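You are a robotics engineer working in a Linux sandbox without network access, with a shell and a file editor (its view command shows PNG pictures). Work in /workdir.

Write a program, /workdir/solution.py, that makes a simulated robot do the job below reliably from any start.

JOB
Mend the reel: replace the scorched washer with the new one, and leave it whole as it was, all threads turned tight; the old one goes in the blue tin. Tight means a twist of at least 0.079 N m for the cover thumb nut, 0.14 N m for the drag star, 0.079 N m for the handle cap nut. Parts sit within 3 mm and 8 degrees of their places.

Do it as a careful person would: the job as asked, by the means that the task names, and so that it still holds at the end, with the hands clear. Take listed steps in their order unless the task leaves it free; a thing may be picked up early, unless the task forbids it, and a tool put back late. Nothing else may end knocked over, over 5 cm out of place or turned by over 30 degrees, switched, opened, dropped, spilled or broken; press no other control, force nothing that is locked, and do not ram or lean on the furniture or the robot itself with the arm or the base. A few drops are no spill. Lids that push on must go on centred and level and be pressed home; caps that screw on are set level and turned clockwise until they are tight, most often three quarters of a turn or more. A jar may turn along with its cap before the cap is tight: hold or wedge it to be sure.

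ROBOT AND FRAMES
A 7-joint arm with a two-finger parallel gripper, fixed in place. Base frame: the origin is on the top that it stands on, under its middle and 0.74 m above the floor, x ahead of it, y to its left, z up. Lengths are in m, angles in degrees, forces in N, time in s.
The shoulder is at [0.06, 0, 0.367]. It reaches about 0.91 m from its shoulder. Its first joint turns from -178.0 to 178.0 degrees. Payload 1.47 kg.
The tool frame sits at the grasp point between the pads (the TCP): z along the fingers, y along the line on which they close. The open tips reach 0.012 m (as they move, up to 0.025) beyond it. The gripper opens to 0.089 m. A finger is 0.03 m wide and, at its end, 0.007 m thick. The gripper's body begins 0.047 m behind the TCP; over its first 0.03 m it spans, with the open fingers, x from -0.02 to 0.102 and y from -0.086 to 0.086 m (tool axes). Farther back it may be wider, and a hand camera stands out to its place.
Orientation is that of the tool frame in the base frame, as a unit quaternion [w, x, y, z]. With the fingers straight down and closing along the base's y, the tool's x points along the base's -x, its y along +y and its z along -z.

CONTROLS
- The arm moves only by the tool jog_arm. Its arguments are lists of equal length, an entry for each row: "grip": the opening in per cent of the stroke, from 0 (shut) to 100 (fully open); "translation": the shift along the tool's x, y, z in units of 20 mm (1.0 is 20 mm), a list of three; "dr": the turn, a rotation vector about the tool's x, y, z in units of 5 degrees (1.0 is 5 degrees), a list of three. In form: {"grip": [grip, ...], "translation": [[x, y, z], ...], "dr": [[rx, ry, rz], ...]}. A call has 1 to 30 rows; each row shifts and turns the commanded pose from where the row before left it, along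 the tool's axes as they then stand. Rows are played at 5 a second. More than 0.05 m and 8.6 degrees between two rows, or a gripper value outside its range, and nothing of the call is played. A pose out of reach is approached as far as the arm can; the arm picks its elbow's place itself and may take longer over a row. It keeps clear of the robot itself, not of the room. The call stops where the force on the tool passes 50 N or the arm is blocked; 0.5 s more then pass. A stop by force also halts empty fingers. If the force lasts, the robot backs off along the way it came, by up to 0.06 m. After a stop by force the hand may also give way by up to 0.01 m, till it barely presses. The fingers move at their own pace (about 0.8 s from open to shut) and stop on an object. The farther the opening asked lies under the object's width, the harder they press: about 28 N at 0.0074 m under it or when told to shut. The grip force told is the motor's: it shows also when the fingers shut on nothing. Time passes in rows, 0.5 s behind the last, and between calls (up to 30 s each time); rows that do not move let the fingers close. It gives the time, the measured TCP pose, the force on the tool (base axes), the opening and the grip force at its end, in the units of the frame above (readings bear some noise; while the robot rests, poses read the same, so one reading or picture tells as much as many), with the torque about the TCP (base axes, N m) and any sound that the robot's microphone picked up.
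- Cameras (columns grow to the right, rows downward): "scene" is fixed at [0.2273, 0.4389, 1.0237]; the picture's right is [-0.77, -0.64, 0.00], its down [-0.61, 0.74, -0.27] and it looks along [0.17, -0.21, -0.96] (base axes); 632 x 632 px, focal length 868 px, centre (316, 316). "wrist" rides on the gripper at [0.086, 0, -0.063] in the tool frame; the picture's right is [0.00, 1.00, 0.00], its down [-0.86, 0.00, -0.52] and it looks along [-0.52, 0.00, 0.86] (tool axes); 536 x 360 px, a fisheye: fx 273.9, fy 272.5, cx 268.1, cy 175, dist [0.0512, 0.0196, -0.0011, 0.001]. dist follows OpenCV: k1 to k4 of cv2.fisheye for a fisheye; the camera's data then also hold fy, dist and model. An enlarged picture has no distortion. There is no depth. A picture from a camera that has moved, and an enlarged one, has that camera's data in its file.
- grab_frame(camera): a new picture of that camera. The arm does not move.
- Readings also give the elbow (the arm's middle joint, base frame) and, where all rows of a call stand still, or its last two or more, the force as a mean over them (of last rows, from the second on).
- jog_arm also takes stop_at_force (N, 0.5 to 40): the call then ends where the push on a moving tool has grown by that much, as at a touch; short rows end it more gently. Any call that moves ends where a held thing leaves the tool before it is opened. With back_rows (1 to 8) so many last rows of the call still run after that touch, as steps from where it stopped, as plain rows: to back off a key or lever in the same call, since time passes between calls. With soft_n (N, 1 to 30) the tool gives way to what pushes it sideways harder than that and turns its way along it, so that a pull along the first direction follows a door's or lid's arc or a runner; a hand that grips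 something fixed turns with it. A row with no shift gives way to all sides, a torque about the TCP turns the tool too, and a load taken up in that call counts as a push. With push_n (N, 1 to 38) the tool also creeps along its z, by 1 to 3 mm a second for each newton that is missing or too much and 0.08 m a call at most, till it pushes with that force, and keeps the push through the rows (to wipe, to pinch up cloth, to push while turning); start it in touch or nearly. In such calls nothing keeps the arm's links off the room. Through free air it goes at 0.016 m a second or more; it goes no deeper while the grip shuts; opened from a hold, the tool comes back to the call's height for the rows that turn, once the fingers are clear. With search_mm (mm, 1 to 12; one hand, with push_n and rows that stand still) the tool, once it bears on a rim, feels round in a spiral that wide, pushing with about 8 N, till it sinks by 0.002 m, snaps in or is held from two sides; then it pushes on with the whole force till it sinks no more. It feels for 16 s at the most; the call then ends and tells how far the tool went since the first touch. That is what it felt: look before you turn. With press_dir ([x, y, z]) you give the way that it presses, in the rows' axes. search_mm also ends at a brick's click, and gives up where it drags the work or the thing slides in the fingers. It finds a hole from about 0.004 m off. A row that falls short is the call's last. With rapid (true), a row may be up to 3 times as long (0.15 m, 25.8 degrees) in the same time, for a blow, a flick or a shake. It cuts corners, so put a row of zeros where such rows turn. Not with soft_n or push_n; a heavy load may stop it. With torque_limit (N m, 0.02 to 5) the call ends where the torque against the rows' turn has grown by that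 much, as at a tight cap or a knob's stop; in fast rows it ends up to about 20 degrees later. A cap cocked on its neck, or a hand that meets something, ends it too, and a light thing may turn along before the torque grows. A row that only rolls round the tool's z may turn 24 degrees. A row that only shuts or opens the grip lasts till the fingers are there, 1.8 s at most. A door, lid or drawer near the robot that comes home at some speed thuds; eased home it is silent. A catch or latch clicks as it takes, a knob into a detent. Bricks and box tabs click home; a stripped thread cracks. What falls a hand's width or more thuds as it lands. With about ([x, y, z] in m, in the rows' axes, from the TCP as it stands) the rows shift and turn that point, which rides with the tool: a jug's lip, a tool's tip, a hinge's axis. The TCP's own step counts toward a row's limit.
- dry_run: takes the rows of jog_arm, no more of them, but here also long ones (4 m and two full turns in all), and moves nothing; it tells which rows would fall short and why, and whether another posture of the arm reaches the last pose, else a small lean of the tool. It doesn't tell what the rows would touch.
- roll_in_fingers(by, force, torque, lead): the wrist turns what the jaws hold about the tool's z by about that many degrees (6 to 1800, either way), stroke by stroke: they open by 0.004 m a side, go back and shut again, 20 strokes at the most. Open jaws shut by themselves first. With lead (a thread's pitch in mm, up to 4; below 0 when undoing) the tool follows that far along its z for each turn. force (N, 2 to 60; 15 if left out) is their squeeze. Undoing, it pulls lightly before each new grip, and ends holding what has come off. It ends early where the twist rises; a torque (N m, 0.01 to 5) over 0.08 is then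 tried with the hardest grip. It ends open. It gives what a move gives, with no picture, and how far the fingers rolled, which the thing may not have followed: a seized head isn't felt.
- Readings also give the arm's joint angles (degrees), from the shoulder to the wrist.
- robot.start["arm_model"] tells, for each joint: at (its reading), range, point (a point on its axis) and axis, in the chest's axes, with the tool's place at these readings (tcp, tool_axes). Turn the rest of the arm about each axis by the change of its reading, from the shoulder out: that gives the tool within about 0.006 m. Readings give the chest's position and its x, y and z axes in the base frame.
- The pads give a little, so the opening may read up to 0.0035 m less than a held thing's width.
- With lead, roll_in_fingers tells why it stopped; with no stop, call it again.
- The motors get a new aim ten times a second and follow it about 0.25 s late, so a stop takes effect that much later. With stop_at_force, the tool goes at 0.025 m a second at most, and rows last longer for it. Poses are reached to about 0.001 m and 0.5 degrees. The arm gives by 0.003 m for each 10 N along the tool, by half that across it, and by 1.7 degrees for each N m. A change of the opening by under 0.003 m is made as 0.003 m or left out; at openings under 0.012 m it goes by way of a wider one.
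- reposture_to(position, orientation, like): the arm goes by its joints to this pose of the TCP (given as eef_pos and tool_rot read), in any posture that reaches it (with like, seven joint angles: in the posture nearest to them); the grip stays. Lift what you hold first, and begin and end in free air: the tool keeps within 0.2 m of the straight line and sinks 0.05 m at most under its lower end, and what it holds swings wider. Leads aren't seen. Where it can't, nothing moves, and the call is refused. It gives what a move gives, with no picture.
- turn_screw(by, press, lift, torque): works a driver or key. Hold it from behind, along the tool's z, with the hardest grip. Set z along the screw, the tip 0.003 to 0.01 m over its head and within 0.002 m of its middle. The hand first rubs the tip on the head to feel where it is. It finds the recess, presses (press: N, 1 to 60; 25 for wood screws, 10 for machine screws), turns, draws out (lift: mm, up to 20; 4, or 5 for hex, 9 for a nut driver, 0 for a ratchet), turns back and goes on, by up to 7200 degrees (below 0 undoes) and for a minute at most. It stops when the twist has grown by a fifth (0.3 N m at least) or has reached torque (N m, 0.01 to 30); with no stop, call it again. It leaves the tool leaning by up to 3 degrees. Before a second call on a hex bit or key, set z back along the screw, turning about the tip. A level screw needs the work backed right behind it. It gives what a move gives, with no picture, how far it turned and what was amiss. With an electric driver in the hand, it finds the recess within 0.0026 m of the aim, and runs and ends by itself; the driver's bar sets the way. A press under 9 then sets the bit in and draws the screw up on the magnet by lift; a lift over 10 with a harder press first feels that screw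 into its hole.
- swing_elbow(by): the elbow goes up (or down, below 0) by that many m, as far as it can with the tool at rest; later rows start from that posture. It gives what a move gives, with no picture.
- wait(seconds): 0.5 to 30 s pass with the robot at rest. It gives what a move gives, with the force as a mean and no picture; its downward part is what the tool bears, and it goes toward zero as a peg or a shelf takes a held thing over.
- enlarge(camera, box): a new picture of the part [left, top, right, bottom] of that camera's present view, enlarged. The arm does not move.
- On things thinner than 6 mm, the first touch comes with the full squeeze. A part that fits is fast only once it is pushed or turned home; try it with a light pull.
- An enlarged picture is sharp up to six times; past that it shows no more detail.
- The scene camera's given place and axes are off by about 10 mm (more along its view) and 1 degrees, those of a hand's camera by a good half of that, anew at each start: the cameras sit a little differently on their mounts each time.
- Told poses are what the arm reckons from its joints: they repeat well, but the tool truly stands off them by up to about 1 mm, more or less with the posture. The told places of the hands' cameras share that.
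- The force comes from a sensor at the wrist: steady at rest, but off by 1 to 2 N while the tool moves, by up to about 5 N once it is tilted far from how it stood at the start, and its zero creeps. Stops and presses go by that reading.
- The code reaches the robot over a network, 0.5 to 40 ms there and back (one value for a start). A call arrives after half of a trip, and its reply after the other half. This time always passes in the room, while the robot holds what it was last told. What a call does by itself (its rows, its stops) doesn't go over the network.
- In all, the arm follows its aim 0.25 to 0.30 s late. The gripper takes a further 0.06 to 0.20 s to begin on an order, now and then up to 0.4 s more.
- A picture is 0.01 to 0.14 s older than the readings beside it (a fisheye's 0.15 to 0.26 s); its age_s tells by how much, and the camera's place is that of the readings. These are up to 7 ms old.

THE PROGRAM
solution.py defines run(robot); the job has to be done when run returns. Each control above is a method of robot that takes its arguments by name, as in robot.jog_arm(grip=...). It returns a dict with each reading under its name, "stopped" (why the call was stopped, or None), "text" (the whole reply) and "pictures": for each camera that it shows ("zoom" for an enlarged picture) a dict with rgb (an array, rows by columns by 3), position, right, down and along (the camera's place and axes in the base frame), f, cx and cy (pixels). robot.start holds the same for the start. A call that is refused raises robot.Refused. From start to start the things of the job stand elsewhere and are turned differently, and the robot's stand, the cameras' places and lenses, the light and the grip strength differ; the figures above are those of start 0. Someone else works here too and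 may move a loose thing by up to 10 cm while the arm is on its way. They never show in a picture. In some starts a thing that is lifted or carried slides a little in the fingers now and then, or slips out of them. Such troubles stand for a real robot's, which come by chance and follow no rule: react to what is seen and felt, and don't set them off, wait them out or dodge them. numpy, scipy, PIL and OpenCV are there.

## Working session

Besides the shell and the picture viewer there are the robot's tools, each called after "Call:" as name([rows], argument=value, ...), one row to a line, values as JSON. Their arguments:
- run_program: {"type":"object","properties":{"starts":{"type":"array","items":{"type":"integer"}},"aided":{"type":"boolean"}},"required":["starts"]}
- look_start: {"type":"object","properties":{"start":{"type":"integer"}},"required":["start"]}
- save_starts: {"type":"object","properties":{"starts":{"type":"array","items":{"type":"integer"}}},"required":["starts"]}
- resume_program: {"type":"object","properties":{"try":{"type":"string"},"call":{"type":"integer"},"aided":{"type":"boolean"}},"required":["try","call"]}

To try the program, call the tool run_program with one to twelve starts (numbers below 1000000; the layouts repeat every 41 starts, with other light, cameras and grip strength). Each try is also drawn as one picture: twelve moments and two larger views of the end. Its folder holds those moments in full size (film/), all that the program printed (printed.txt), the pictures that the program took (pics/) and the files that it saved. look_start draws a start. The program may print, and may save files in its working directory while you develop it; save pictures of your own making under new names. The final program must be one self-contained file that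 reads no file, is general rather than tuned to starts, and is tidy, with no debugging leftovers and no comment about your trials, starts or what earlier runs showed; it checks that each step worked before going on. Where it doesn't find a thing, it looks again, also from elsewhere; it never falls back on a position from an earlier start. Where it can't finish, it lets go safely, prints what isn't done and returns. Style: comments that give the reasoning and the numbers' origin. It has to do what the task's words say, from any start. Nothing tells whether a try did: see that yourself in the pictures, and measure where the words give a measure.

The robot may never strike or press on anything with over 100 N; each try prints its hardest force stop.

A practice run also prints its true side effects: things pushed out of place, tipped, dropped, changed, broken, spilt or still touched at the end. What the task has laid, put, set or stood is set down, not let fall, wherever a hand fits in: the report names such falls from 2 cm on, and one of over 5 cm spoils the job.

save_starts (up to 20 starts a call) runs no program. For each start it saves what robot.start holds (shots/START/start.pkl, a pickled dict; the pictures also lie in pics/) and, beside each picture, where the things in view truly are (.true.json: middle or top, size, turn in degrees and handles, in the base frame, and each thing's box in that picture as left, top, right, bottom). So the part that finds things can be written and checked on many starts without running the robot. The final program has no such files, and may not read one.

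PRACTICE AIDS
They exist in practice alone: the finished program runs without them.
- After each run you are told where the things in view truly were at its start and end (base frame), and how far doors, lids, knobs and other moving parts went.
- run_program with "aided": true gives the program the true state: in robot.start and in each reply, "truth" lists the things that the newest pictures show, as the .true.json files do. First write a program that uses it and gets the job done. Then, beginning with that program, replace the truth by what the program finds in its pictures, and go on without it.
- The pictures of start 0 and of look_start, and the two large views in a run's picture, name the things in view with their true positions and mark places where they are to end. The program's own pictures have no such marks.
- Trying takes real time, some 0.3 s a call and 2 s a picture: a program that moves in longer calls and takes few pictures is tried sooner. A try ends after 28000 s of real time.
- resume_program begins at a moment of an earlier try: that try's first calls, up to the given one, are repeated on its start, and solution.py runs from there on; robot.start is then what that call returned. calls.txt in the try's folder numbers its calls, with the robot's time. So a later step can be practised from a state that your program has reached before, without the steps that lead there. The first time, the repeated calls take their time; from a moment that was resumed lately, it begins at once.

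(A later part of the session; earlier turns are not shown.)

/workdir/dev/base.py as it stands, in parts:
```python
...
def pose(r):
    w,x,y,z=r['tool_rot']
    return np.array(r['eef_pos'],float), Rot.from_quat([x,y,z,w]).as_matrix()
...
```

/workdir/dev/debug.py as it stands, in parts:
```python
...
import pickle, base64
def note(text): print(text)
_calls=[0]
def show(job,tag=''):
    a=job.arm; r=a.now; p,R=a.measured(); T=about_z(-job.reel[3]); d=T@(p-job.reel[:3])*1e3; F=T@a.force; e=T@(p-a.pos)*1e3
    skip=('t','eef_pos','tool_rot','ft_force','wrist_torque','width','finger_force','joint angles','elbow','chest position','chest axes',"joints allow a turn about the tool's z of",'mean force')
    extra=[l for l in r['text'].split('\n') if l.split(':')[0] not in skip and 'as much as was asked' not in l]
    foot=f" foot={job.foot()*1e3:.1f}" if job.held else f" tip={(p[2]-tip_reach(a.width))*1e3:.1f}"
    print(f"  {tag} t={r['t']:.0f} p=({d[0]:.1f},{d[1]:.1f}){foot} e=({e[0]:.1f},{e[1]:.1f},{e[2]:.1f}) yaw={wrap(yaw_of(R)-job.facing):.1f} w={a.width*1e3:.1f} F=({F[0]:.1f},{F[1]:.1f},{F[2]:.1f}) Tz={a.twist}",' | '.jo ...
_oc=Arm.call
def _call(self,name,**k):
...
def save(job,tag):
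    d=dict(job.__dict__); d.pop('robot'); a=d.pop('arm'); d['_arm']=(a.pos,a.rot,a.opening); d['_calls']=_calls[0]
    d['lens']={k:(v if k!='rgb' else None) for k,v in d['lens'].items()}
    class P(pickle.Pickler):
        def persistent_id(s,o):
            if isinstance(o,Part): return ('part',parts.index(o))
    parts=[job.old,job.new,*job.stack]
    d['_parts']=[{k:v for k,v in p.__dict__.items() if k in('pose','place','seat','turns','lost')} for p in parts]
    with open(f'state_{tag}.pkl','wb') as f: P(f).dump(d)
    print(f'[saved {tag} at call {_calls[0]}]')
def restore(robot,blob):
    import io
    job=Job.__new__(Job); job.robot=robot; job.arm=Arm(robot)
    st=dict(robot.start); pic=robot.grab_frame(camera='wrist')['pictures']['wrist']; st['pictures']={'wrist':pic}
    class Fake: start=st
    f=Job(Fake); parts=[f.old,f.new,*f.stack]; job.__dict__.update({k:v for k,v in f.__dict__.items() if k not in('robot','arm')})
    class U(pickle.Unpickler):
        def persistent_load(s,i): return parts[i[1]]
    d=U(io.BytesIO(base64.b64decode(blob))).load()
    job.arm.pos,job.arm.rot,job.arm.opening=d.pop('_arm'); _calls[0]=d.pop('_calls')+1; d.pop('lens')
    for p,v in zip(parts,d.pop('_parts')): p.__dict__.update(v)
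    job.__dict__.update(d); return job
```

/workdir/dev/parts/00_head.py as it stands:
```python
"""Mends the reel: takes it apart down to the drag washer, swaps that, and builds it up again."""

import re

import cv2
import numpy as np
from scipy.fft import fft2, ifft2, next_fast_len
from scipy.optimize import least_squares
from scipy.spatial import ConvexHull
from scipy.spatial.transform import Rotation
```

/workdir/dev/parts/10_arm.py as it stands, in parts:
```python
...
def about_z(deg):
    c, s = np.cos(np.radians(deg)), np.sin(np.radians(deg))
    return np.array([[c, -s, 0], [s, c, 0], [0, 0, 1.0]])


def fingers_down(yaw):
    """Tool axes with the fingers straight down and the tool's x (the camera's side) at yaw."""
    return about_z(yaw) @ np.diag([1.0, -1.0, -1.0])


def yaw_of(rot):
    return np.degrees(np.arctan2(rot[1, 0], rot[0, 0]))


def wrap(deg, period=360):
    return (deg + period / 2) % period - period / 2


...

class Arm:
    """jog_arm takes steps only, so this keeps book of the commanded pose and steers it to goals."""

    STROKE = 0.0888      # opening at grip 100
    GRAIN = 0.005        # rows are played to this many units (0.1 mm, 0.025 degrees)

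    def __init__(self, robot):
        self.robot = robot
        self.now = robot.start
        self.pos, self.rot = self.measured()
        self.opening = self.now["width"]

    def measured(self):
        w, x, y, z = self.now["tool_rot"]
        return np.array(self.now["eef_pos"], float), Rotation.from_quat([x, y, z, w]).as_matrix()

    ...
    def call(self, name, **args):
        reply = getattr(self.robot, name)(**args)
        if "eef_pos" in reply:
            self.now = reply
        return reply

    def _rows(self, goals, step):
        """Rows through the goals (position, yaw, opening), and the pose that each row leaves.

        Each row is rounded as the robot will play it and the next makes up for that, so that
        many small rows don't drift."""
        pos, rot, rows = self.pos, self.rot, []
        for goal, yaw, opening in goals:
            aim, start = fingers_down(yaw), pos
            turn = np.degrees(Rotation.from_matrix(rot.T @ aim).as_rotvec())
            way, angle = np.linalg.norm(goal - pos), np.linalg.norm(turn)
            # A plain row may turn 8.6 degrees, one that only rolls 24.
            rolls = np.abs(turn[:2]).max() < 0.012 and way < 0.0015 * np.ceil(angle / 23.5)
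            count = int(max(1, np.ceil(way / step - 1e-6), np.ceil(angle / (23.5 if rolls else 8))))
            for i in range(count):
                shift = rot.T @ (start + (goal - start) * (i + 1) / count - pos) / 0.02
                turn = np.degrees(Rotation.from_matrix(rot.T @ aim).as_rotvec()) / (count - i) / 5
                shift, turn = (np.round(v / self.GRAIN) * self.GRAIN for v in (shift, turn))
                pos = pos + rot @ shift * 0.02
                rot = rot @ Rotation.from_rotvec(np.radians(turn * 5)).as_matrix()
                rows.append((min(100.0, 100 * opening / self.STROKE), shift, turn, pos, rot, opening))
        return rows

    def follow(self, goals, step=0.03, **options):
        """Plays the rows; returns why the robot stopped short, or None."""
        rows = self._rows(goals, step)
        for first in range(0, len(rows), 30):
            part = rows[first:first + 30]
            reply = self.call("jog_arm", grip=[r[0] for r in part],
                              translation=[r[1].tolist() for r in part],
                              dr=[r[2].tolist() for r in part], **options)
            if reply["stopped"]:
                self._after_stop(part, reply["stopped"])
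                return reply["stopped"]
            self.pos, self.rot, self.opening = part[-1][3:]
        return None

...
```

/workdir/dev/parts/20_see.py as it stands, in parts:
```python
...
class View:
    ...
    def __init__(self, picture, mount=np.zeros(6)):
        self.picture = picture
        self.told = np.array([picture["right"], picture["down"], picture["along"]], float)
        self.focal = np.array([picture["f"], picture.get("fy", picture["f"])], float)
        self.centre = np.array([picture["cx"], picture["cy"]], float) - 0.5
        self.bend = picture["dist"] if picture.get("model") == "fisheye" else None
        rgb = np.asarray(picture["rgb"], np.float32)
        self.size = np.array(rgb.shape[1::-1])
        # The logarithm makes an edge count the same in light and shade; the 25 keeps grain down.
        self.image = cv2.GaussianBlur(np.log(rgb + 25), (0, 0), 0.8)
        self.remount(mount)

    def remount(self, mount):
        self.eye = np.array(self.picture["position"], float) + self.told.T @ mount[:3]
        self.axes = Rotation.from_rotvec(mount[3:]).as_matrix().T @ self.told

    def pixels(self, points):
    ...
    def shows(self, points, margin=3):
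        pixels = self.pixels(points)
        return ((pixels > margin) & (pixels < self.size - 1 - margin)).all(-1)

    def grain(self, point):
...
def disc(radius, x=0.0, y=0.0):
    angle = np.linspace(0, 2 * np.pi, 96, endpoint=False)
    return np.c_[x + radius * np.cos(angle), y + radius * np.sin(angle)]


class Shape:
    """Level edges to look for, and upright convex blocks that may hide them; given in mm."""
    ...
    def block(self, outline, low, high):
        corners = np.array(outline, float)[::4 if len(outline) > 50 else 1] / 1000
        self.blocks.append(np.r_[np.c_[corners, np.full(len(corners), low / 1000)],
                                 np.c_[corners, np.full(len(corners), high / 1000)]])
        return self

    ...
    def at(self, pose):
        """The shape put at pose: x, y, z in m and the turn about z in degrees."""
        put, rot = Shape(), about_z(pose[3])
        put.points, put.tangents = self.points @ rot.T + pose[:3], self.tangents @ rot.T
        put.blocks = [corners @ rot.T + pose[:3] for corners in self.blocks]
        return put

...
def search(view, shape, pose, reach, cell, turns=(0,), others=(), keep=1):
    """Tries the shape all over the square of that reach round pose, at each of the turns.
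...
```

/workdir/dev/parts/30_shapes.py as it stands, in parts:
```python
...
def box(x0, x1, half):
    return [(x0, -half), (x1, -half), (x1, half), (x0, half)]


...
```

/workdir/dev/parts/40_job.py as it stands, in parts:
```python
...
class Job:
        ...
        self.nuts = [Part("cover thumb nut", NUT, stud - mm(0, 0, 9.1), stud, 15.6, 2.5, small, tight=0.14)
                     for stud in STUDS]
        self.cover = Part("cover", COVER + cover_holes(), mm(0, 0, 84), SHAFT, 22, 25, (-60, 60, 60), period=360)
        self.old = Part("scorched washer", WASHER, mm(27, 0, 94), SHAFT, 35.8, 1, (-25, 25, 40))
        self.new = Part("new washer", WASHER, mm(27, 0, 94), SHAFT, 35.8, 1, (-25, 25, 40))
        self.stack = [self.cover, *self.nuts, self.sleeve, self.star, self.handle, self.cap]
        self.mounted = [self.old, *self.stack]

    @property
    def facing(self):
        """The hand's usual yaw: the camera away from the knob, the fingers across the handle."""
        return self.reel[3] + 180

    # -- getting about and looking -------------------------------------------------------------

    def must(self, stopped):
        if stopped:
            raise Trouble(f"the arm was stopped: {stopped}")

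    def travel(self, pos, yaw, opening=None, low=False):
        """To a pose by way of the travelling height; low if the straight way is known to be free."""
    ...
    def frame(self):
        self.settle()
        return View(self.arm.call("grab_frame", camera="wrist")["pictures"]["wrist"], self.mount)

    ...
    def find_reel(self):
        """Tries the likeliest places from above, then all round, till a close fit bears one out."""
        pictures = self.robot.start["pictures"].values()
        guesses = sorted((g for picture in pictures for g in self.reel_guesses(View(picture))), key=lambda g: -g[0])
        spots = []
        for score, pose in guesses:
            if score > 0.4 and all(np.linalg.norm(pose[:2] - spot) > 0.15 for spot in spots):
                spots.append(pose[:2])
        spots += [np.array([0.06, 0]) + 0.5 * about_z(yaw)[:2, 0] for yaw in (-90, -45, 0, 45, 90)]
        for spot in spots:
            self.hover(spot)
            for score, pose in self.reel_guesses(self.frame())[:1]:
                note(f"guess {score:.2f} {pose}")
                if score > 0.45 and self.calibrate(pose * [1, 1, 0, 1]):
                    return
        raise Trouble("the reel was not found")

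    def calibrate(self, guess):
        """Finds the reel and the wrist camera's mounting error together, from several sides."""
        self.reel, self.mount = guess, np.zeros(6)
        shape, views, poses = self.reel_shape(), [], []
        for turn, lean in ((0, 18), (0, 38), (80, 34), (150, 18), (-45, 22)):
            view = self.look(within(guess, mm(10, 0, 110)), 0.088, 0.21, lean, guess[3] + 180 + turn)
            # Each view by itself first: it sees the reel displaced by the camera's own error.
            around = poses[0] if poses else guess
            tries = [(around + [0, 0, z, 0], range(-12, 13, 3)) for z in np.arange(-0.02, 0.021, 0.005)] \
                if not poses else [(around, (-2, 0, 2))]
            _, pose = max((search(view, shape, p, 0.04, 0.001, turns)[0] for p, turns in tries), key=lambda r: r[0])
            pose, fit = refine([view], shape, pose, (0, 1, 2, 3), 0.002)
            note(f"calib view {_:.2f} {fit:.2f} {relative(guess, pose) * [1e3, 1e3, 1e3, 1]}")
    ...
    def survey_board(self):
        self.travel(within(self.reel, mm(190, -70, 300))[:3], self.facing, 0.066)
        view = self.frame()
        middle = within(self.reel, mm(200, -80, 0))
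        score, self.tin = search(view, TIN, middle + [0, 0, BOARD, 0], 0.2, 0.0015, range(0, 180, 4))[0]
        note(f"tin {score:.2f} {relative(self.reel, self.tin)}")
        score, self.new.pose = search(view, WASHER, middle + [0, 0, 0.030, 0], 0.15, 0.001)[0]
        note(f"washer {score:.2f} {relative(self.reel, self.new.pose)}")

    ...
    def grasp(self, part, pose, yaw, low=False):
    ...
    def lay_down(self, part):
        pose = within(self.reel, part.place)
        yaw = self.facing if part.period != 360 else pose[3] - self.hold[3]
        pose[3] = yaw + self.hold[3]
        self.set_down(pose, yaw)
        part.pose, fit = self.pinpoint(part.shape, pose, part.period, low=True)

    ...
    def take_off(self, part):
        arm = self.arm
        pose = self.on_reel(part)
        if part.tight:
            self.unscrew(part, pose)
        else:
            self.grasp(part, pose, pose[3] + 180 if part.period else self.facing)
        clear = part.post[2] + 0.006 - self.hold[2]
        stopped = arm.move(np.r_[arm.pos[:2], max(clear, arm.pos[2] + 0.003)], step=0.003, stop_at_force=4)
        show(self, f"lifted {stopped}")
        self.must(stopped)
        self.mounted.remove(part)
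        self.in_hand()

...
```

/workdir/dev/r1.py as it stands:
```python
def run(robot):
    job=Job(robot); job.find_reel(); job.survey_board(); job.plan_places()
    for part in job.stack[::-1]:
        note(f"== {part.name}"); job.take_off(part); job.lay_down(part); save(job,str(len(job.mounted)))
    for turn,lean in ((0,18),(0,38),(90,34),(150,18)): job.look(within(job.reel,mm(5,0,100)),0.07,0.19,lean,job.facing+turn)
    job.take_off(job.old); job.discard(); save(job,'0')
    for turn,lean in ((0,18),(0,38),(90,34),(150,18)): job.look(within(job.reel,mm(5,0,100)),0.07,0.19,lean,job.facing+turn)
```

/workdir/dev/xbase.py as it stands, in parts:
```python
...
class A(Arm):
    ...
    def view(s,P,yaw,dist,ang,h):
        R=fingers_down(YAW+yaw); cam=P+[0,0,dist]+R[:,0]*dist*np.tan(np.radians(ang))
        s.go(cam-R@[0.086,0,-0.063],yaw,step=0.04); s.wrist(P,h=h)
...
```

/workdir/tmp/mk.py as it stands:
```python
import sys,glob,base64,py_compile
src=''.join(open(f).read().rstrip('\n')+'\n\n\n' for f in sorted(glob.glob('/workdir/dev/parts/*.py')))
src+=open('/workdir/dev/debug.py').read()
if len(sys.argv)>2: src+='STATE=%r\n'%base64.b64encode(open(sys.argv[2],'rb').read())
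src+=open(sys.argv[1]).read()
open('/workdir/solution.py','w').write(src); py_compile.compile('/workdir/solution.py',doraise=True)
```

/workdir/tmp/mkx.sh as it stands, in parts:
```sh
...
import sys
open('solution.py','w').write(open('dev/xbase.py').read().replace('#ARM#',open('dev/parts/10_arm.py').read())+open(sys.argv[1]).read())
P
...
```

Call:
run_program(starts=[13,37,16,15])

```text
start 13: the program crashed; ended at 47 s after 27 calls; force stops 0; side effects: none; picture: runs/017_start13/film.png
truly, at the start (base frame, m): new washer middle [0.269, -0.283, 0.033], turned 135.0 degrees; reel side cover middle [0.308, -0.484, 0.103], turned 135.0 degrees; drag sleeve middle [0.289, -0.465, 0.112], turned 135.0 degrees; reel handle middle [0.277, -0.453, 0.159], turned 135.0 degrees; cover thumb nut middle [0.349, -0.474, 0.112], turned 135.0 degrees; cover thumb nut middle [0.298, -0.525, 0.112], turned 135.0 degrees; drag star middle [0.289, -0.465, 0.129], turned 135.0 degrees; handle cap nut middle [0.289, -0.465, 0.151], turned 135.0 degrees; tin top [0.177, -0.191, 0.022], turned 135.0 degrees; trolling reel frame middle [0.306, -0.486, 0.086], turned 135.0 degrees; reel project board middle [0.336, -0.456, 0.018], turned 135.0 degrees; blue tin middle [0.177, -0.191, 0.029], turned 135.0 degrees
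truly, at the end (base frame, m): new washer middle [0.269, -0.283, 0.033], turned 135.0 degrees; reel side cover middle [0.308, -0.484, 0.103], turned 135.0 degrees; drag sleeve middle [0.289, -0.465, 0.112], turned 135.0 degrees; reel handle middle [0.277, -0.453, 0.159], turned 135.0 degrees; cover thumb nut middle [0.349, -0.474, 0.112], turned 135.0 degrees; cover thumb nut middle [0.298, -0.525, 0.112], turned 135.0 degrees; drag star middle [0.289, -0.465, 0.129], turned 135.0 degrees; handle cap nut middle [0.289, -0.465, 0.151], turned 135.0 degrees; tin top [0.177, -0.191, 0.022], turned 135.0 degrees; trolling reel frame middle [0.306, -0.486, 0.086], turned 135.0 degrees; reel project board middle [0.336, -0.456, 0.018], turned 135.0 degrees; blue tin middle [0.177, -0.191, 0.029], turned 135.0 degrees; reel leaflet middle [0.069, -0.637, 0.133], turned 122.0 degrees; flasher project board middle [0.244, -0.548, -0.163], turned 135.0 degrees
guess 0.67 [  0.294  -0.485  -0.012 136.   ]
calib view 0.82 0.88 [-5.028  2.087 -7.519 -1.36 ]
calib view 0.79 0.88 [-5.087  1.537 -6.82  -1.471]
calib view 0.74 0.86 [-19.961  -4.252  -6.719  -1.166]
calib view 0.74 0.86 [-18.354 -18.599  -6.969  -1.123]
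calib view 0.81 0.86 [ -8.927 -22.317  -6.256  -1.155]
mount [-11.546   0.882  -7.781] [ 0.143 -0.056 -0.36 ] reel [  0.307  -0.484   0.    135.055] error 0.30
tin 0.40 [ -0.036  -0.036   0.018 108.   ]
washer 0.88 [ 0.083 -0.037  0.03   0.   ]
place cover 0.170 0.000
place drag star 0.170 -0.110
place handle 0.030 -0.150
place cover thumb nut -0.030 -0.150
place cover thumb nut -0.070 -0.150
place sleeve -0.110 -0.150
place handle cap nut 0.225 -0.085
== handle cap nut
reel 0.29 0.48 [-0.982  0.156  0.     0.183]
  pinpoint 0.06 0.29 [ 1.132 -2.927  0.     0.   ]
Traceback (most recent call last):
  File "solution.py", line 904, in run
    note(f"== {part.name}"); job.take_off(part); job.lay_down(part); save(job,str(len(job.mounted)))
                             ~~~~~~~~~~~~^^^^^^
  File "solution.py", line 837, in take_off
    pose = self.on_reel(part)
  File "solution.py", line 654, in on_reel
    raise Trouble(f"the {part.name} is not on its seat")
<run_path>.Trouble: the handle cap nut is not on its seat

start 37: the program crashed; ended at 54 s after 32 calls; force stops 0; side effects: none; picture: runs/017_start37/film.png
truly, at the start (base frame, m): new washer middle [0.34, 0.09, 0.033], turned 180.0 degrees; reel side cover middle [0.51, -0.025, 0.103], turned 180.0 degrees; drag sleeve middle [0.483, -0.025, 0.112], turned -180.0 degrees; reel handle middle [0.466, -0.025, 0.159], turned 180.0 degrees; cover thumb nut middle [0.532, 0.011, 0.112], turned 180.0 degrees; cover thumb nut middle [0.532, -0.061, 0.112], turned 180.0 degrees; drag star middle [0.483, -0.025, 0.129], turned 180.0 degrees; handle cap nut middle [0.483, -0.025, 0.151], turned 180.0 degrees; tin top [0.21, 0.09, 0.022], turned -180.0 degrees; trolling reel frame middle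 [0.51, -0.027, 0.086], turned 180.0 degrees; blue tin middle [0.21, 0.09, 0.029], turned -180.0 degrees; reel project board middle [0.51, 0.015, 0.018], turned -180.0 degrees
truly, at the end (base frame, m): new washer middle [0.34, 0.09, 0.033], turned 180.0 degrees; reel side cover middle [0.51, -0.025, 0.103], turned 180.0 degrees; drag sleeve middle [0.483, -0.025, 0.112], turned -180.0 degrees; reel handle middle [0.466, -0.025, 0.159], turned 180.0 degrees; cover thumb nut middle [0.532, 0.011, 0.112], turned 180.0 degrees; cover thumb nut middle [0.532, -0.061, 0.112], turned 180.0 degrees; drag star middle [0.483, -0.025, 0.129], turned 180.0 degrees; handle cap nut middle [0.483, -0.025, 0.151], turned 180.0 degrees; scorched washer middle [0.483, -0.025, 0.097], turned -180.0 degrees; tin top [0.21, 0.09, 0.022], turned -180.0 degrees; trolling reel frame middle [0.51, -0.027, 0.086], turned 180.0 degrees; reel project board middle [0.51, 0.015, 0.018], turned -180.0 degrees; blue tin middle [0.21, 0.09, 0.029], turned -180.0 degrees; reel leaflet middle [0.588, -0.282, 0.133], turned 171.0 degrees; blue fishing t-shirt middle [-0.009, -0.255, 0.035], its own corners (two of the hem, then the upper outer ends) [[0.072, -0.26, 0.002], [-0.004, -0.278, 0.001], [-0.025, -0.157, 0.001], [0.052, -0.328, 0.003]], the middle of its top edge [-0.101, -0.202, 0.002], 17% lying open
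guess 0.58 [  0.507  -0.033  -0.012 176.   ]
calib view 0.81 0.84 [-1.76  -2.502 -3.15   3.143]
calib view 0.77 0.74 [-1.581 -3.135 -2.628  3.083]
calib view 0.71 0.76 [-8.296 -5.899 -2.216  3.393]
calib view 0.73 0.71 [ -8.202 -12.785  -3.045   3.538]
calib view 0.78 0.75 [ -0.615 -14.326  -3.481   3.22 ]
mount [-5.137 -0.233 -3.107] [-0.014 -0.102 -0.605] reel [  0.511  -0.025   0.    179.834] error 0.39
tin 0.71 [ 0.299 -0.114  0.018  0.   ]
washer 0.83 [ 0.169 -0.112  0.03   0.   ]
place cover 0.170 0.000
place drag star -0.115 0.000
place handle 0.030 -0.150
place cover thumb nut -0.030 -0.150
place cover thumb nut -0.070 -0.150
place sleeve -0.115 -0.075
place handle cap nut -0.115 -0.125
== handle cap nut
reel 0.46 0.63 [ 0.438  0.486  0.    -0.125]
  pinpoint 0.26 0.45 [-0.12  -0.041  0.     0.   ]
  grasp t=52 p=(163.6,69.7) tip=177.8 e=(133.5,72.1,30.3) yaw=-170.2 w=7.6 F=(0.0,-0.1,0.0) Tz=0.01 
Traceback (most recent call last):
  File "solution.py", line 904, in run
    note(f"== {part.name}"); job.take_off(part); job.lay_down(part); save(job,str(len(job.mounted)))
                             ~~~~~~~~~~~~^^^^^^
  File "solution.py", line 839, in take_off
    self.unscrew(part, pose)
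    ~~~~~~~~~~~~^^^^^^^^^^^^
  File "solution.py", line 820, in unscrew
    self.grasp(part, pose, start)
    ~~~~~~~~~~^^^^^^^^^^^^^^^^^^^
  File "solution.py", line 728, in grasp
    raise Trouble(f"the fingers did not close on the {part.name}")
<run_path>.Trouble: the fingers did not close on the handle cap nut

start 16: the program crashed; ended at 52 s after 32 calls; force stops 0; side effects: none; picture: runs/017_start16/film.png
truly, at the start (base frame, m): new washer middle [0.39, -0.01, 0.033], turned 180.0 degrees; reel side cover middle [0.56, -0.125, 0.103], turned 180.0 degrees; drag sleeve middle [0.533, -0.125, 0.112], turned -180.0 degrees; reel handle middle [0.516, -0.125, 0.159], turned 180.0 degrees; cover thumb nut middle [0.582, -0.089, 0.112], turned 180.0 degrees; cover thumb nut middle [0.582, -0.161, 0.112], turned 180.0 degrees; drag star middle [0.533, -0.125, 0.129], turned 180.0 degrees; handle cap nut middle [0.533, -0.125, 0.151], turned 180.0 degrees; tin top [0.337, 0.064, 0.022], turned -2.0 degrees; trolling reel frame middle [0.56, -0.127, 0.086], turned 180.0 degrees; reel project board middle [0.56, -0.085, 0.018], turned 180.0 degrees; blue tin middle [0.337, 0.064, 0.029], turned -2.0 degrees; reel leaflet middle [0.603, -0.405, 0.133], turned 168.0 degrees
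truly, at the end (base frame, m): new washer middle [0.39, -0.01, 0.033], turned 180.0 degrees; reel side cover middle [0.56, -0.125, 0.103], turned 180.0 degrees; drag sleeve middle [0.533, -0.125, 0.112], turned -180.0 degrees; reel handle middle [0.516, -0.125, 0.159], turned 180.0 degrees; cover thumb nut middle [0.582, -0.089, 0.112], turned 180.0 degrees; cover thumb nut middle [0.582, -0.161, 0.112], turned 180.0 degrees; drag star middle [0.533, -0.125, 0.129], turned 180.0 degrees; handle cap nut middle [0.533, -0.125, 0.151], turned 180.0 degrees; tin top [0.337, 0.064, 0.022], turned -2.0 degrees; trolling reel frame middle [0.56, -0.127, 0.086], turned 180.0 degrees; reel project board middle [0.56, -0.085, 0.018], turned 180.0 degrees; blue tin middle [0.337, 0.064, 0.029], turned -2.0 degrees; reel leaflet middle [0.603, -0.405, 0.133], turned 168.0 degrees; blue fishing t-shirt middle [0.041, -0.355, 0.035], its own corners (two of the hem, then the upper outer ends) [[0.122, -0.36, 0.002], [0.046, -0.378, 0.001], [0.025, -0.257, 0.001], [0.102, -0.428, 0.003]], the middle of its top edge [-0.051, -0.302, 0.002], 17% lying open
guess 0.58 [  0.57   -0.12    0.012 184.   ]
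calib view 0.82 0.82 [-1.062 -1.461 12.231 -3.809]
calib view 0.79 0.82 [-1.157 -0.801 12.776 -3.963]
calib view 0.72 0.82 [13.835 -9.095 12.716 -3.661]
calib view 0.75 0.84 [24.049  2.69  12.521 -3.571]
calib view 0.80 0.85 [20.009 13.228 12.188 -3.544]
mount [ 6.772  3.86  16.998] [ 0.014 -0.47   0.154] reel [  0.559  -0.125   0.    179.992] error 0.37
tin 0.51 [  0.221  -0.188   0.018 176.   ]
washer 0.54 [ 0.103 -0.021  0.03   0.   ]
place cover -0.115 0.000
place drag star 0.170 0.000
place handle 0.030 -0.150
place cover thumb nut -0.030 -0.150
place cover thumb nut 0.125 -0.150
place sleeve -0.070 -0.150
place handle cap nut -0.115 -0.085
== handle cap nut
reel 0.59 0.75 [-0.818 -0.139  0.     0.007]
  pinpoint 0.52 0.67 [0.833 0.023 0.    0.   ]
  grasp t=51 p=(161.9,12.8) tip=147.3 e=(130.8,15.2,-0.2) yaw=171.1 w=7.6 F=(-0.0,0.1,-0.1) Tz=0.0 
Traceback (most recent call last):
  File "solution.py", line 904, in run
    note(f"== {part.name}"); job.take_off(part); job.lay_down(part); save(job,str(len(job.mounted)))
                             ~~~~~~~~~~~~^^^^^^
  File "solution.py", line 839, in take_off
    self.unscrew(part, pose)
    ~~~~~~~~~~~~^^^^^^^^^^^^
  File "solution.py", line 820, in unscrew
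    self.grasp(part, pose, start)
    ~~~~~~~~~~^^^^^^^^^^^^^^^^^^^
  File "solution.py", line 728, in grasp
    raise Trouble(f"the fingers did not close on the {part.name}")
<run_path>.Trouble: the fingers did not close on the handle cap nut

start 15: the program crashed; ended at 54 s after 32 calls; force stops 0; side effects: none; picture: runs/017_start15/film.png
truly, at the start (base frame, m): new washer middle [0.01, 0.39, 0.033], turned -90.0 degrees; reel side cover middle [0.125, 0.56, 0.103], turned -90.0 degrees; drag sleeve middle [0.125, 0.533, 0.112], turned -90.0 degrees; reel handle middle [0.125, 0.516, 0.159], turned -90.0 degrees; cover thumb nut middle [0.089, 0.582, 0.112], turned -90.0 degrees; cover thumb nut middle [0.161, 0.582, 0.112], turned -90.0 degrees; drag star middle [0.125, 0.533, 0.129], turned -90.0 degrees; handle cap nut middle [0.125, 0.533, 0.151], turned -90.0 degrees; tin top [0.01, 0.26, 0.022], turned -90.0 degrees; blue tin middle [0.01, 0.26, 0.029], turned -90.0 degrees; trolling reel frame middle [0.127, 0.56, 0.086], turned -90.0 degrees; reel project board middle [0.085, 0.56, 0.018], turned -90.0 degrees
truly, at the end (base frame, m): new washer middle [0.01, 0.39, 0.033], turned -90.0 degrees; reel side cover middle [0.125, 0.56, 0.103], turned -90.0 degrees; drag sleeve middle [0.125, 0.533, 0.112], turned -90.0 degrees; reel handle middle [0.125, 0.516, 0.159], turned -90.0 degrees; cover thumb nut middle [0.089, 0.582, 0.112], turned -90.0 degrees; cover thumb nut middle [0.161, 0.582, 0.112], turned -90.0 degrees; drag star middle [0.125, 0.533, 0.129], turned -90.0 degrees; handle cap nut middle [0.125, 0.533, 0.151], turned -90.0 degrees; tin top [0.01, 0.26, 0.022], turned -90.0 degrees; trolling reel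 frame middle [0.127, 0.56, 0.086], turned -90.0 degrees; blue tin middle [0.01, 0.26, 0.029], turned -90.0 degrees; reel project board middle [0.085, 0.56, 0.018], turned -90.0 degrees; reel leaflet middle [0.396, 0.477, 0.133], turned -91.0 degrees; blue fishing t-shirt middle [0.355, 0.041, 0.035], its own corners (two of the hem, then the upper outer ends) [[0.36, 0.122, 0.002], [0.378, 0.046, 0.001], [0.257, 0.025, 0.001], [0.428, 0.102, 0.003]], the middle of its top edge [0.302, -0.051, 0.002], 17% lying open
guess 0.66 [  0.127   0.558  -0.012 272.   ]
calib view 0.81 0.93 [ -0.167   0.567 -11.885  -2.047]
calib view 0.75 0.86 [ -0.088   0.303 -11.018  -2.107]
calib view 0.71 0.88 [ -4.969   0.863 -11.058  -1.934]
calib view 0.74 0.87 [ -6.685  -2.95  -11.234  -2.072]
calib view 0.79 0.90 [ -4.282  -4.723 -10.442  -2.128]
mount [ -2.758   4.614 -10.937] [ 0.276  0.069 -0.111] reel [  0.125   0.561   0.    270.146] error 0.35
tin 0.43 [ 0.005 -0.023  0.018 40.   ]
washer 0.94 [ 0.09  -0.032  0.03   0.   ]
place cover 0.180 0.000
place drag star 0.170 -0.110
place handle 0.030 -0.150
place cover thumb nut -0.030 -0.150
place cover thumb nut 0.225 -0.085
place sleeve 0.225 -0.135
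place handle cap nut 0.260 0.000
== handle cap nut
reel 0.45 0.67 [-0.998  0.562  0.    -0.273]
  pinpoint 0.15 0.53 [-0.231  0.116  0.     0.   ]
  grasp t=52 p=(177.1,27.0) tip=147.7 e=(147.2,29.2,0.2) yaw=173.5 w=7.5 F=(0.0,-0.1,0.0) Tz=0.01 
Traceback (most recent call last):
  File "solution.py", line 904, in run
    note(f"== {part.name}"); job.take_off(part); job.lay_down(part); save(job,str(len(job.mounted)))
                             ~~~~~~~~~~~~^^^^^^
  File "solution.py", line 839, in take_off
    self.unscrew(part, pose)
    ~~~~~~~~~~~~^^^^^^^^^^^^
  File "solution.py", line 820, in unscrew
    self.grasp(part, pose, start)
    ~~~~~~~~~~^^^^^^^^^^^^^^^^^^^
  File "solution.py", line 728, in grasp
    raise Trouble(f"the fingers did not close on the {part.name}")
<run_path>.Trouble: the fingers did not close on the handle cap nut
```

```bash
cd /workdir; python3 - <<'E'
import re
p='dev/parts/10_arm.py'; s=open(p).read()
s=s.replace('''        self.pos, self.rot = self.measured()
        self.opening = self.now["width"]
''','''        self.pos, self.rot = self.measured()
        self.yaw = yaw_of(self.rot)      # counted on past 180 degrees, as the wrist has end stops
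        self.opening = self.now["width"]
''')
s=s.replace('''    @property
    def yaw(self):
        return yaw_of(self.rot)

''','')
a=s.index('        pos, rot, rows = self.pos'); b=s.index('    def follow(')
s=s[:a]+'''        pos, rot, yaw, rows = self.pos, self.rot, self.yaw, []
        for goal, goal_yaw, opening in goals:
            way, angle = np.linalg.norm(goal - pos), abs(goal_yaw - yaw)
            # A plain row may turn 8.6 degrees, one that only rolls 24.
            rolls = np.hypot(*rot[:2, 2]) < 2e-4 and way < 0.0018 * np.ceil(angle / 23.5)
            count = int(max(1, np.ceil(way / step - 1e-6), np.ceil(angle / (23.5 if rolls else 8))))
            for aim, yaw in zip(np.linspace(pos, goal, count + 1)[1:], np.linspace(yaw, goal_yaw, count + 1)[1:]):
                shift = rot.T @ (aim - pos) / 0.02
                turn = np.degrees(Rotation.from_matrix(rot.T @ fingers_down(yaw)).as_rotvec()) / 5
                turn[:2] *= not rolls
                shift, turn = (np.round(v / self.GRAIN) * self.GRAIN for v in (shift, turn))
                pos = pos + rot @ shift * 0.02
                rot = rot @ Rotation.from_rotvec(np.radians(turn * 5)).as_matrix()
                rows.append(Row(shift, turn, opening, pos, rot, yaw))
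        return rows

    def follow(self, goals, step=0.03, **options):
        """Plays the rows; returns why the robot stopped short, or None."""
        rows = self._rows(goals, step)
        for first in range(0, len(rows), 30):
            part = rows[first:first + 30]
            reply = self.call("jog_arm", grip=[min(100.0, 100 * row.opening / self.STROKE) for row in part],
                              translation=[row.shift.tolist() for row in part],
                              dr=[row.turn.tolist() for row in part], **options)
            if reply["stopped"]:
                self._after_stop(part, reply["stopped"])
                return reply["stopped"]
            self.opening, self.pos, self.rot, self.yaw = part[-1][2:]
            if np.linalg.norm(self.measured()[0] - self.pos) > 0.008:
                self._after_stop(part, "")
                return "the pose is out of reach"
        return None

    def _after_stop(self, rows, why):
        """After a stop that was asked for the command stays on its line, else it is the true pose."""
        pos, rot = self.measured()
        number = re.search(r"row (\\d+)", why)
        index = min(int(number.group(1)), len(rows)) - 1 if number else len(rows) - 1
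        row, start = rows[index], rows[index - 1].pos if index else self.pos
        self.opening, self.yaw = row.opening, row.yaw + wrap(yaw_of(rot) - row.yaw)
        if "row's line" not in why:
            self.pos, self.rot = pos, rot
            return
        line = row.pos - start
        self.pos = start + line * ((pos - start) @ line) / (line @ line) if line @ line > 1e-7 else start
        if np.abs(row.turn).max() < 0.02:
            self.yaw = row.yaw
        self.rot = about_z(self.yaw - row.yaw) @ row.rot

    def move(self, pos=None, yaw=None, opening=None, dz=0.0, step=0.03, **options):
        pos = (self.pos if pos is None else np.array(pos, float)) + [0, 0, dz]
        goal = (pos, self.yaw if yaw is None else yaw, self.opening if opening is None else opening)
        return self.follow([goal], step, **options)

    def reposture(self, pos, yaw):
        """Goes by the joints, into the plain posture: elbow up, wrist in the middle of its range."""
        x, y, z, w = Rotation.from_matrix(fingers_down(yaw)).as_quat()
        reply = self.call("reposture_to", position=[float(v) for v in pos], orientation=[w, x, y, z],
                          like=[float(yaw), 0, 0, 110, 0, 70, 0])
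        self.pos, self.rot = self.measured() if reply["stopped"] else (np.array(pos, float), fingers_down(yaw))
        self.yaw = yaw + wrap(yaw_of(self.rot) - yaw)
        return reply["stopped"]
'''
s=s.replace('class Arm:','Row = namedtuple("Row", "shift turn opening pos rot yaw")\n\n\nclass Arm:')
open(p,'w').write(s)
p='dev/parts/00_head.py'; s=open(p).read(); s=s.replace('import re\n','import re\nfrom collections import namedtuple\n'); open(p,'w').write(s)

p='dev/parts/20_see.py'; s=open(p).read()
s=s.replace('''        self.remount(mount)

''','''        self.open = np.ones(rgb.shape[:2], np.uint8)
        self.remount(mount)

''',1)
s=s.replace('''        return ((pixels > margin) & (pixels < self.size - 1 - margin)).all(-1)
''','''        column, row = np.moveaxis(np.clip(pixels, 0, self.size - 1).astype(int), -1, 0)
        return ((pixels > margin) & (pixels < self.size - 1 - margin)).all(-1) & (self.open[row, column] > 0)

    def ignore(self, blocks):
        """Leaves out what these known things cover, so that they aren't taken for something else."""
        for corners in blocks:
            if ((corners - self.eye) @ self.axes[2]).min() > 0.01:
                hull = cv2.convexHull(np.clip(self.pixels(corners), -3000, 3000).astype(np.int32))
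                cv2.fillConvexPoly(self.open, hull, 0)
''')
open(p,'w').write(s)

p='dev/parts/40_job.py'; s=open(p).read()
s=s.replace('''                if score > 0.45 and self.calibrate(pose * [1, 1, 0, 1]):''','''                yaw = self.arm.yaw - 180 + wrap(pose[3] + 180 - self.arm.yaw)
                if score > 0.45 and self.calibrate(np.r_[pose[:2], 0, yaw]):''')
s=s.replace("((0, 18), (0, 38), (80, 34), (150, 18), (-45, 22))","((0, 18), (0, 38), (-45, 22), (80, 34), (140, 18))")
s=s.replace('''        view = self.frame()
        middle''','''        view = self.frame()
        view.ignore(Shape().block(disc(62), 18, 135).block(box(-15, 102, 16), 134, 184).at(self.reel).blocks)
        middle''')
s=s.replace('''        yaw = self.facing if part.period != 360 else pose[3] - self.hold[3]
''','''        yaw = self.facing + (wrap(180 - self.hold[3]) if part.period == 360 else 0)
''')
s=s.replace("self.grasp(part, pose, pose[3] + 180 if part.period else self.facing)","self.grasp(part, pose, self.facing + (wrap(pose[3] + 180 - self.facing) if part.period else 0))")
open(p,'w').write(s)

p='dev/debug.py'; s=open(p).read()
s=s.replace("def note(text): print(text)","""def note(text):
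    with open('log.txt','a') as f: f.write(text+'\\n')
def guarded(f):
    def run(robot):
        import traceback
        try: f(robot)
        except Exception as e: note(traceback.format_exc()); print('FAILED',repr(e)[:200])
    return run""").replace('    print(f"  {tag} t=','    note(f"  {tag} t=').replace("""w={a.width*1e3:.1f} F=({F[0]:.1f},{F[1]:.1f},{F[2]:.1f}) Tz={a.twist}",' | '""","""w={a.width*1e3:.1f} F=({F[0]:.1f},{F[1]:.1f},{F[2]:.1f}) Tz={a.twist} "+' | '""").replace("    print(f'[saved","    note(f'[saved").replace("(a.pos,a.rot,a.opening)","(a.pos,a.rot,a.opening,a.yaw)").replace("job.arm.opening=d.pop","job.arm.opening,job.arm.yaw=d.pop")
open(p,'w').write(s)
E
sed -i '1i @guarded' dev/r1.py; python3 tmp/mk.py dev/r1.py
```

```text
(no output)
```

Call:
run_program(starts=[13,37,16])

```text
start 13: the program ran to its end; ended at 346 s after 181 calls; force stops 0; side effects: none; picture: runs/018_start13/film.png
truly, at the start (base frame, m): new washer middle [0.269, -0.283, 0.033], turned 135.0 degrees; reel side cover middle [0.308, -0.484, 0.103], turned 135.0 degrees; drag sleeve middle [0.289, -0.465, 0.112], turned 135.0 degrees; reel handle middle [0.277, -0.453, 0.159], turned 135.0 degrees; cover thumb nut middle [0.349, -0.474, 0.112], turned 135.0 degrees; cover thumb nut middle [0.298, -0.525, 0.112], turned 135.0 degrees; drag star middle [0.289, -0.465, 0.129], turned 135.0 degrees; handle cap nut middle [0.289, -0.465, 0.151], turned 135.0 degrees; tin top [0.177, -0.191, 0.022], turned 135.0 degrees; trolling reel frame middle [0.306, -0.486, 0.086], turned 135.0 degrees; reel project board middle [0.336, -0.456, 0.018], turned 135.0 degrees; blue tin middle [0.177, -0.191, 0.029], turned 135.0 degrees
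truly, at the end (base frame, m): new washer middle [0.269, -0.283, 0.033], turned 135.0 degrees; reel side cover middle [0.308, -0.483, 0.103], turned 139.0 degrees; drag sleeve middle [0.288, -0.466, 0.112], turned 139.0 degrees; reel handle middle [0.379, -0.344, 0.039], turned 135.0 degrees; cover thumb nut middle [0.348, -0.471, 0.112], turned 139.0 degrees; cover thumb nut middle [0.301, -0.525, 0.112], turned 139.0 degrees; drag star middle [0.12, -0.298, 0.023], turned -165.0 degrees; handle cap nut middle [0.215, -0.272, 0.025], turned 100.0 degrees; scorched washer middle [0.288, -0.466, 0.097], turned 139.0 degrees; tin top [0.177, -0.191, 0.022], turned 135.0 degrees; blue tin middle [0.177, -0.191, 0.029], turned 135.0 degrees; trolling reel frame middle [0.307, -0.485, 0.086], turned 139.0 degrees; blue fishing t-shirt middle [-0.222, -0.28, 0.035], its own corners (two of the hem, then the upper outer ends) [[-0.168, -0.34, 0.002], [-0.235, -0.3, 0.001], [-0.164, -0.199, 0.001], [-0.231, -0.375, 0.003]], the middle of its top edge [-0.25, -0.178, 0.002], 17% lying open; reel project board middle [0.336, -0.456, 0.018], turned 135.0 degrees; reel leaflet middle [0.069, -0.637, 0.133], turned 122.0 degrees; flasher project board middle [0.244, -0.548, -0.163], turned 135.0 degrees
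FAILED Trouble('the arm was stopped: the pose is out of reach')

start 37: the program ran to its end; ended at 656 s after 345 calls; force stops 0; side effects: rl disc worn is still touched; picture: runs/018_start37/film.png
truly, at the start (base frame, m): new washer middle [0.34, 0.09, 0.033], turned 180.0 degrees; reel side cover middle [0.51, -0.025, 0.103], turned 180.0 degrees; drag sleeve middle [0.483, -0.025, 0.112], turned -180.0 degrees; reel handle middle [0.466, -0.025, 0.159], turned 180.0 degrees; cover thumb nut middle [0.532, 0.011, 0.112], turned 180.0 degrees; cover thumb nut middle [0.532, -0.061, 0.112], turned 180.0 degrees; drag star middle [0.483, -0.025, 0.129], turned 180.0 degrees; handle cap nut middle [0.483, -0.025, 0.151], turned 180.0 degrees; tin top [0.21, 0.09, 0.022], turned -180.0 degrees; trolling reel frame middle [0.51, -0.027, 0.086], turned 180.0 degrees; blue tin middle [0.21, 0.09, 0.029], turned -180.0 degrees; reel project board middle [0.51, 0.015, 0.018], turned -180.0 degrees
truly, at the end (base frame, m): main gear middle [0.484, -0.024, 0.089], turned 179.0 degrees; new washer middle [0.34, 0.09, 0.033], turned 180.0 degrees; reel side cover middle [0.341, -0.02, 0.037], turned 179.0 degrees; drag sleeve middle [0.625, 0.05, 0.03], turned -180.0 degrees; reel handle middle [0.464, 0.127, 0.039], turned 179.0 degrees; cover thumb nut middle [0.542, 0.125, 0.025], turned 70.0 degrees; cover thumb nut middle [0.583, 0.124, 0.025], turned 70.0 degrees; drag star middle [0.626, -0.025, 0.023], turned -120.0 degrees; handle cap nut middle [0.625, 0.1, 0.025], turned 144.0 degrees; scorched washer middle [0.21, 0.09, 0.103], turned -180.0 degrees; tin top [0.21, 0.09, 0.022], turned -180.0 degrees; blue tin middle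 [0.21, 0.09, 0.029], turned -180.0 degrees; trolling reel frame middle [0.51, -0.026, 0.086], turned 179.0 degrees; reel project board middle [0.51, 0.015, 0.018], turned -180.0 degrees; blue fishing t-shirt middle [-0.009, -0.255, 0.035], its own corners (two of the hem, then the upper outer ends) [[0.072, -0.26, 0.002], [-0.004, -0.278, 0.001], [-0.025, -0.157, 0.001], [0.052, -0.328, 0.003]], the middle of its top edge [-0.101, -0.202, 0.002], 17% lying open
FAILED Trouble('the arm was stopped: the pose is out of reach')

start 16: the program ran to its end; ended at 683 s after 363 calls; force stops 0; side effects: none; picture: runs/018_start16/film.png
truly, at the start (base frame, m): new washer middle [0.39, -0.01, 0.033], turned 180.0 degrees; reel side cover middle [0.56, -0.125, 0.103], turned 180.0 degrees; drag sleeve middle [0.533, -0.125, 0.112], turned -180.0 degrees; reel handle middle [0.516, -0.125, 0.159], turned 180.0 degrees; cover thumb nut middle [0.582, -0.089, 0.112], turned 180.0 degrees; cover thumb nut middle [0.582, -0.161, 0.112], turned 180.0 degrees; drag star middle [0.533, -0.125, 0.129], turned 180.0 degrees; handle cap nut middle [0.533, -0.125, 0.151], turned 180.0 degrees; tin top [0.337, 0.064, 0.022], turned -2.0 degrees; trolling reel frame middle [0.56, -0.127, 0.086], turned 180.0 degrees; reel project board middle [0.56, -0.085, 0.018], turned 180.0 degrees; blue tin middle [0.337, 0.064, 0.029], turned -2.0 degrees; reel leaflet middle [0.603, -0.405, 0.133], turned 168.0 degrees
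truly, at the end (base frame, m): main gear middle [0.532, -0.125, 0.089], turned -178.0 degrees; new washer middle [0.39, -0.01, 0.033], turned 180.0 degrees; reel side cover middle [0.389, -0.13, 0.037], turned -178.0 degrees; drag sleeve middle [0.626, 0.027, 0.03], turned -177.0 degrees; reel handle middle [0.513, 0.026, 0.039], turned 180.0 degrees; cover thumb nut middle [0.586, 0.027, 0.025], turned 71.0 degrees; cover thumb nut middle [0.431, 0.024, 0.025], turned 73.0 degrees; drag star middle [0.676, -0.125, 0.023], turned -120.0 degrees; handle cap nut middle [0.675, -0.05, 0.025], turned 144.0 degrees; scorched washer middle [0.337, 0.065, 0.025], turned -178.0 degrees; tin top [0.337, 0.065, 0.022], turned -2.0 degrees; trolling reel frame middle [0.559, -0.126, 0.086], turned -178.0 degrees; reel project board middle [0.56, -0.085, 0.018], turned 180.0 degrees; reel leaflet middle [0.603, -0.405, 0.133], turned 168.0 degrees; blue tin middle [0.337, 0.065, 0.029], turned -2.0 degrees
```

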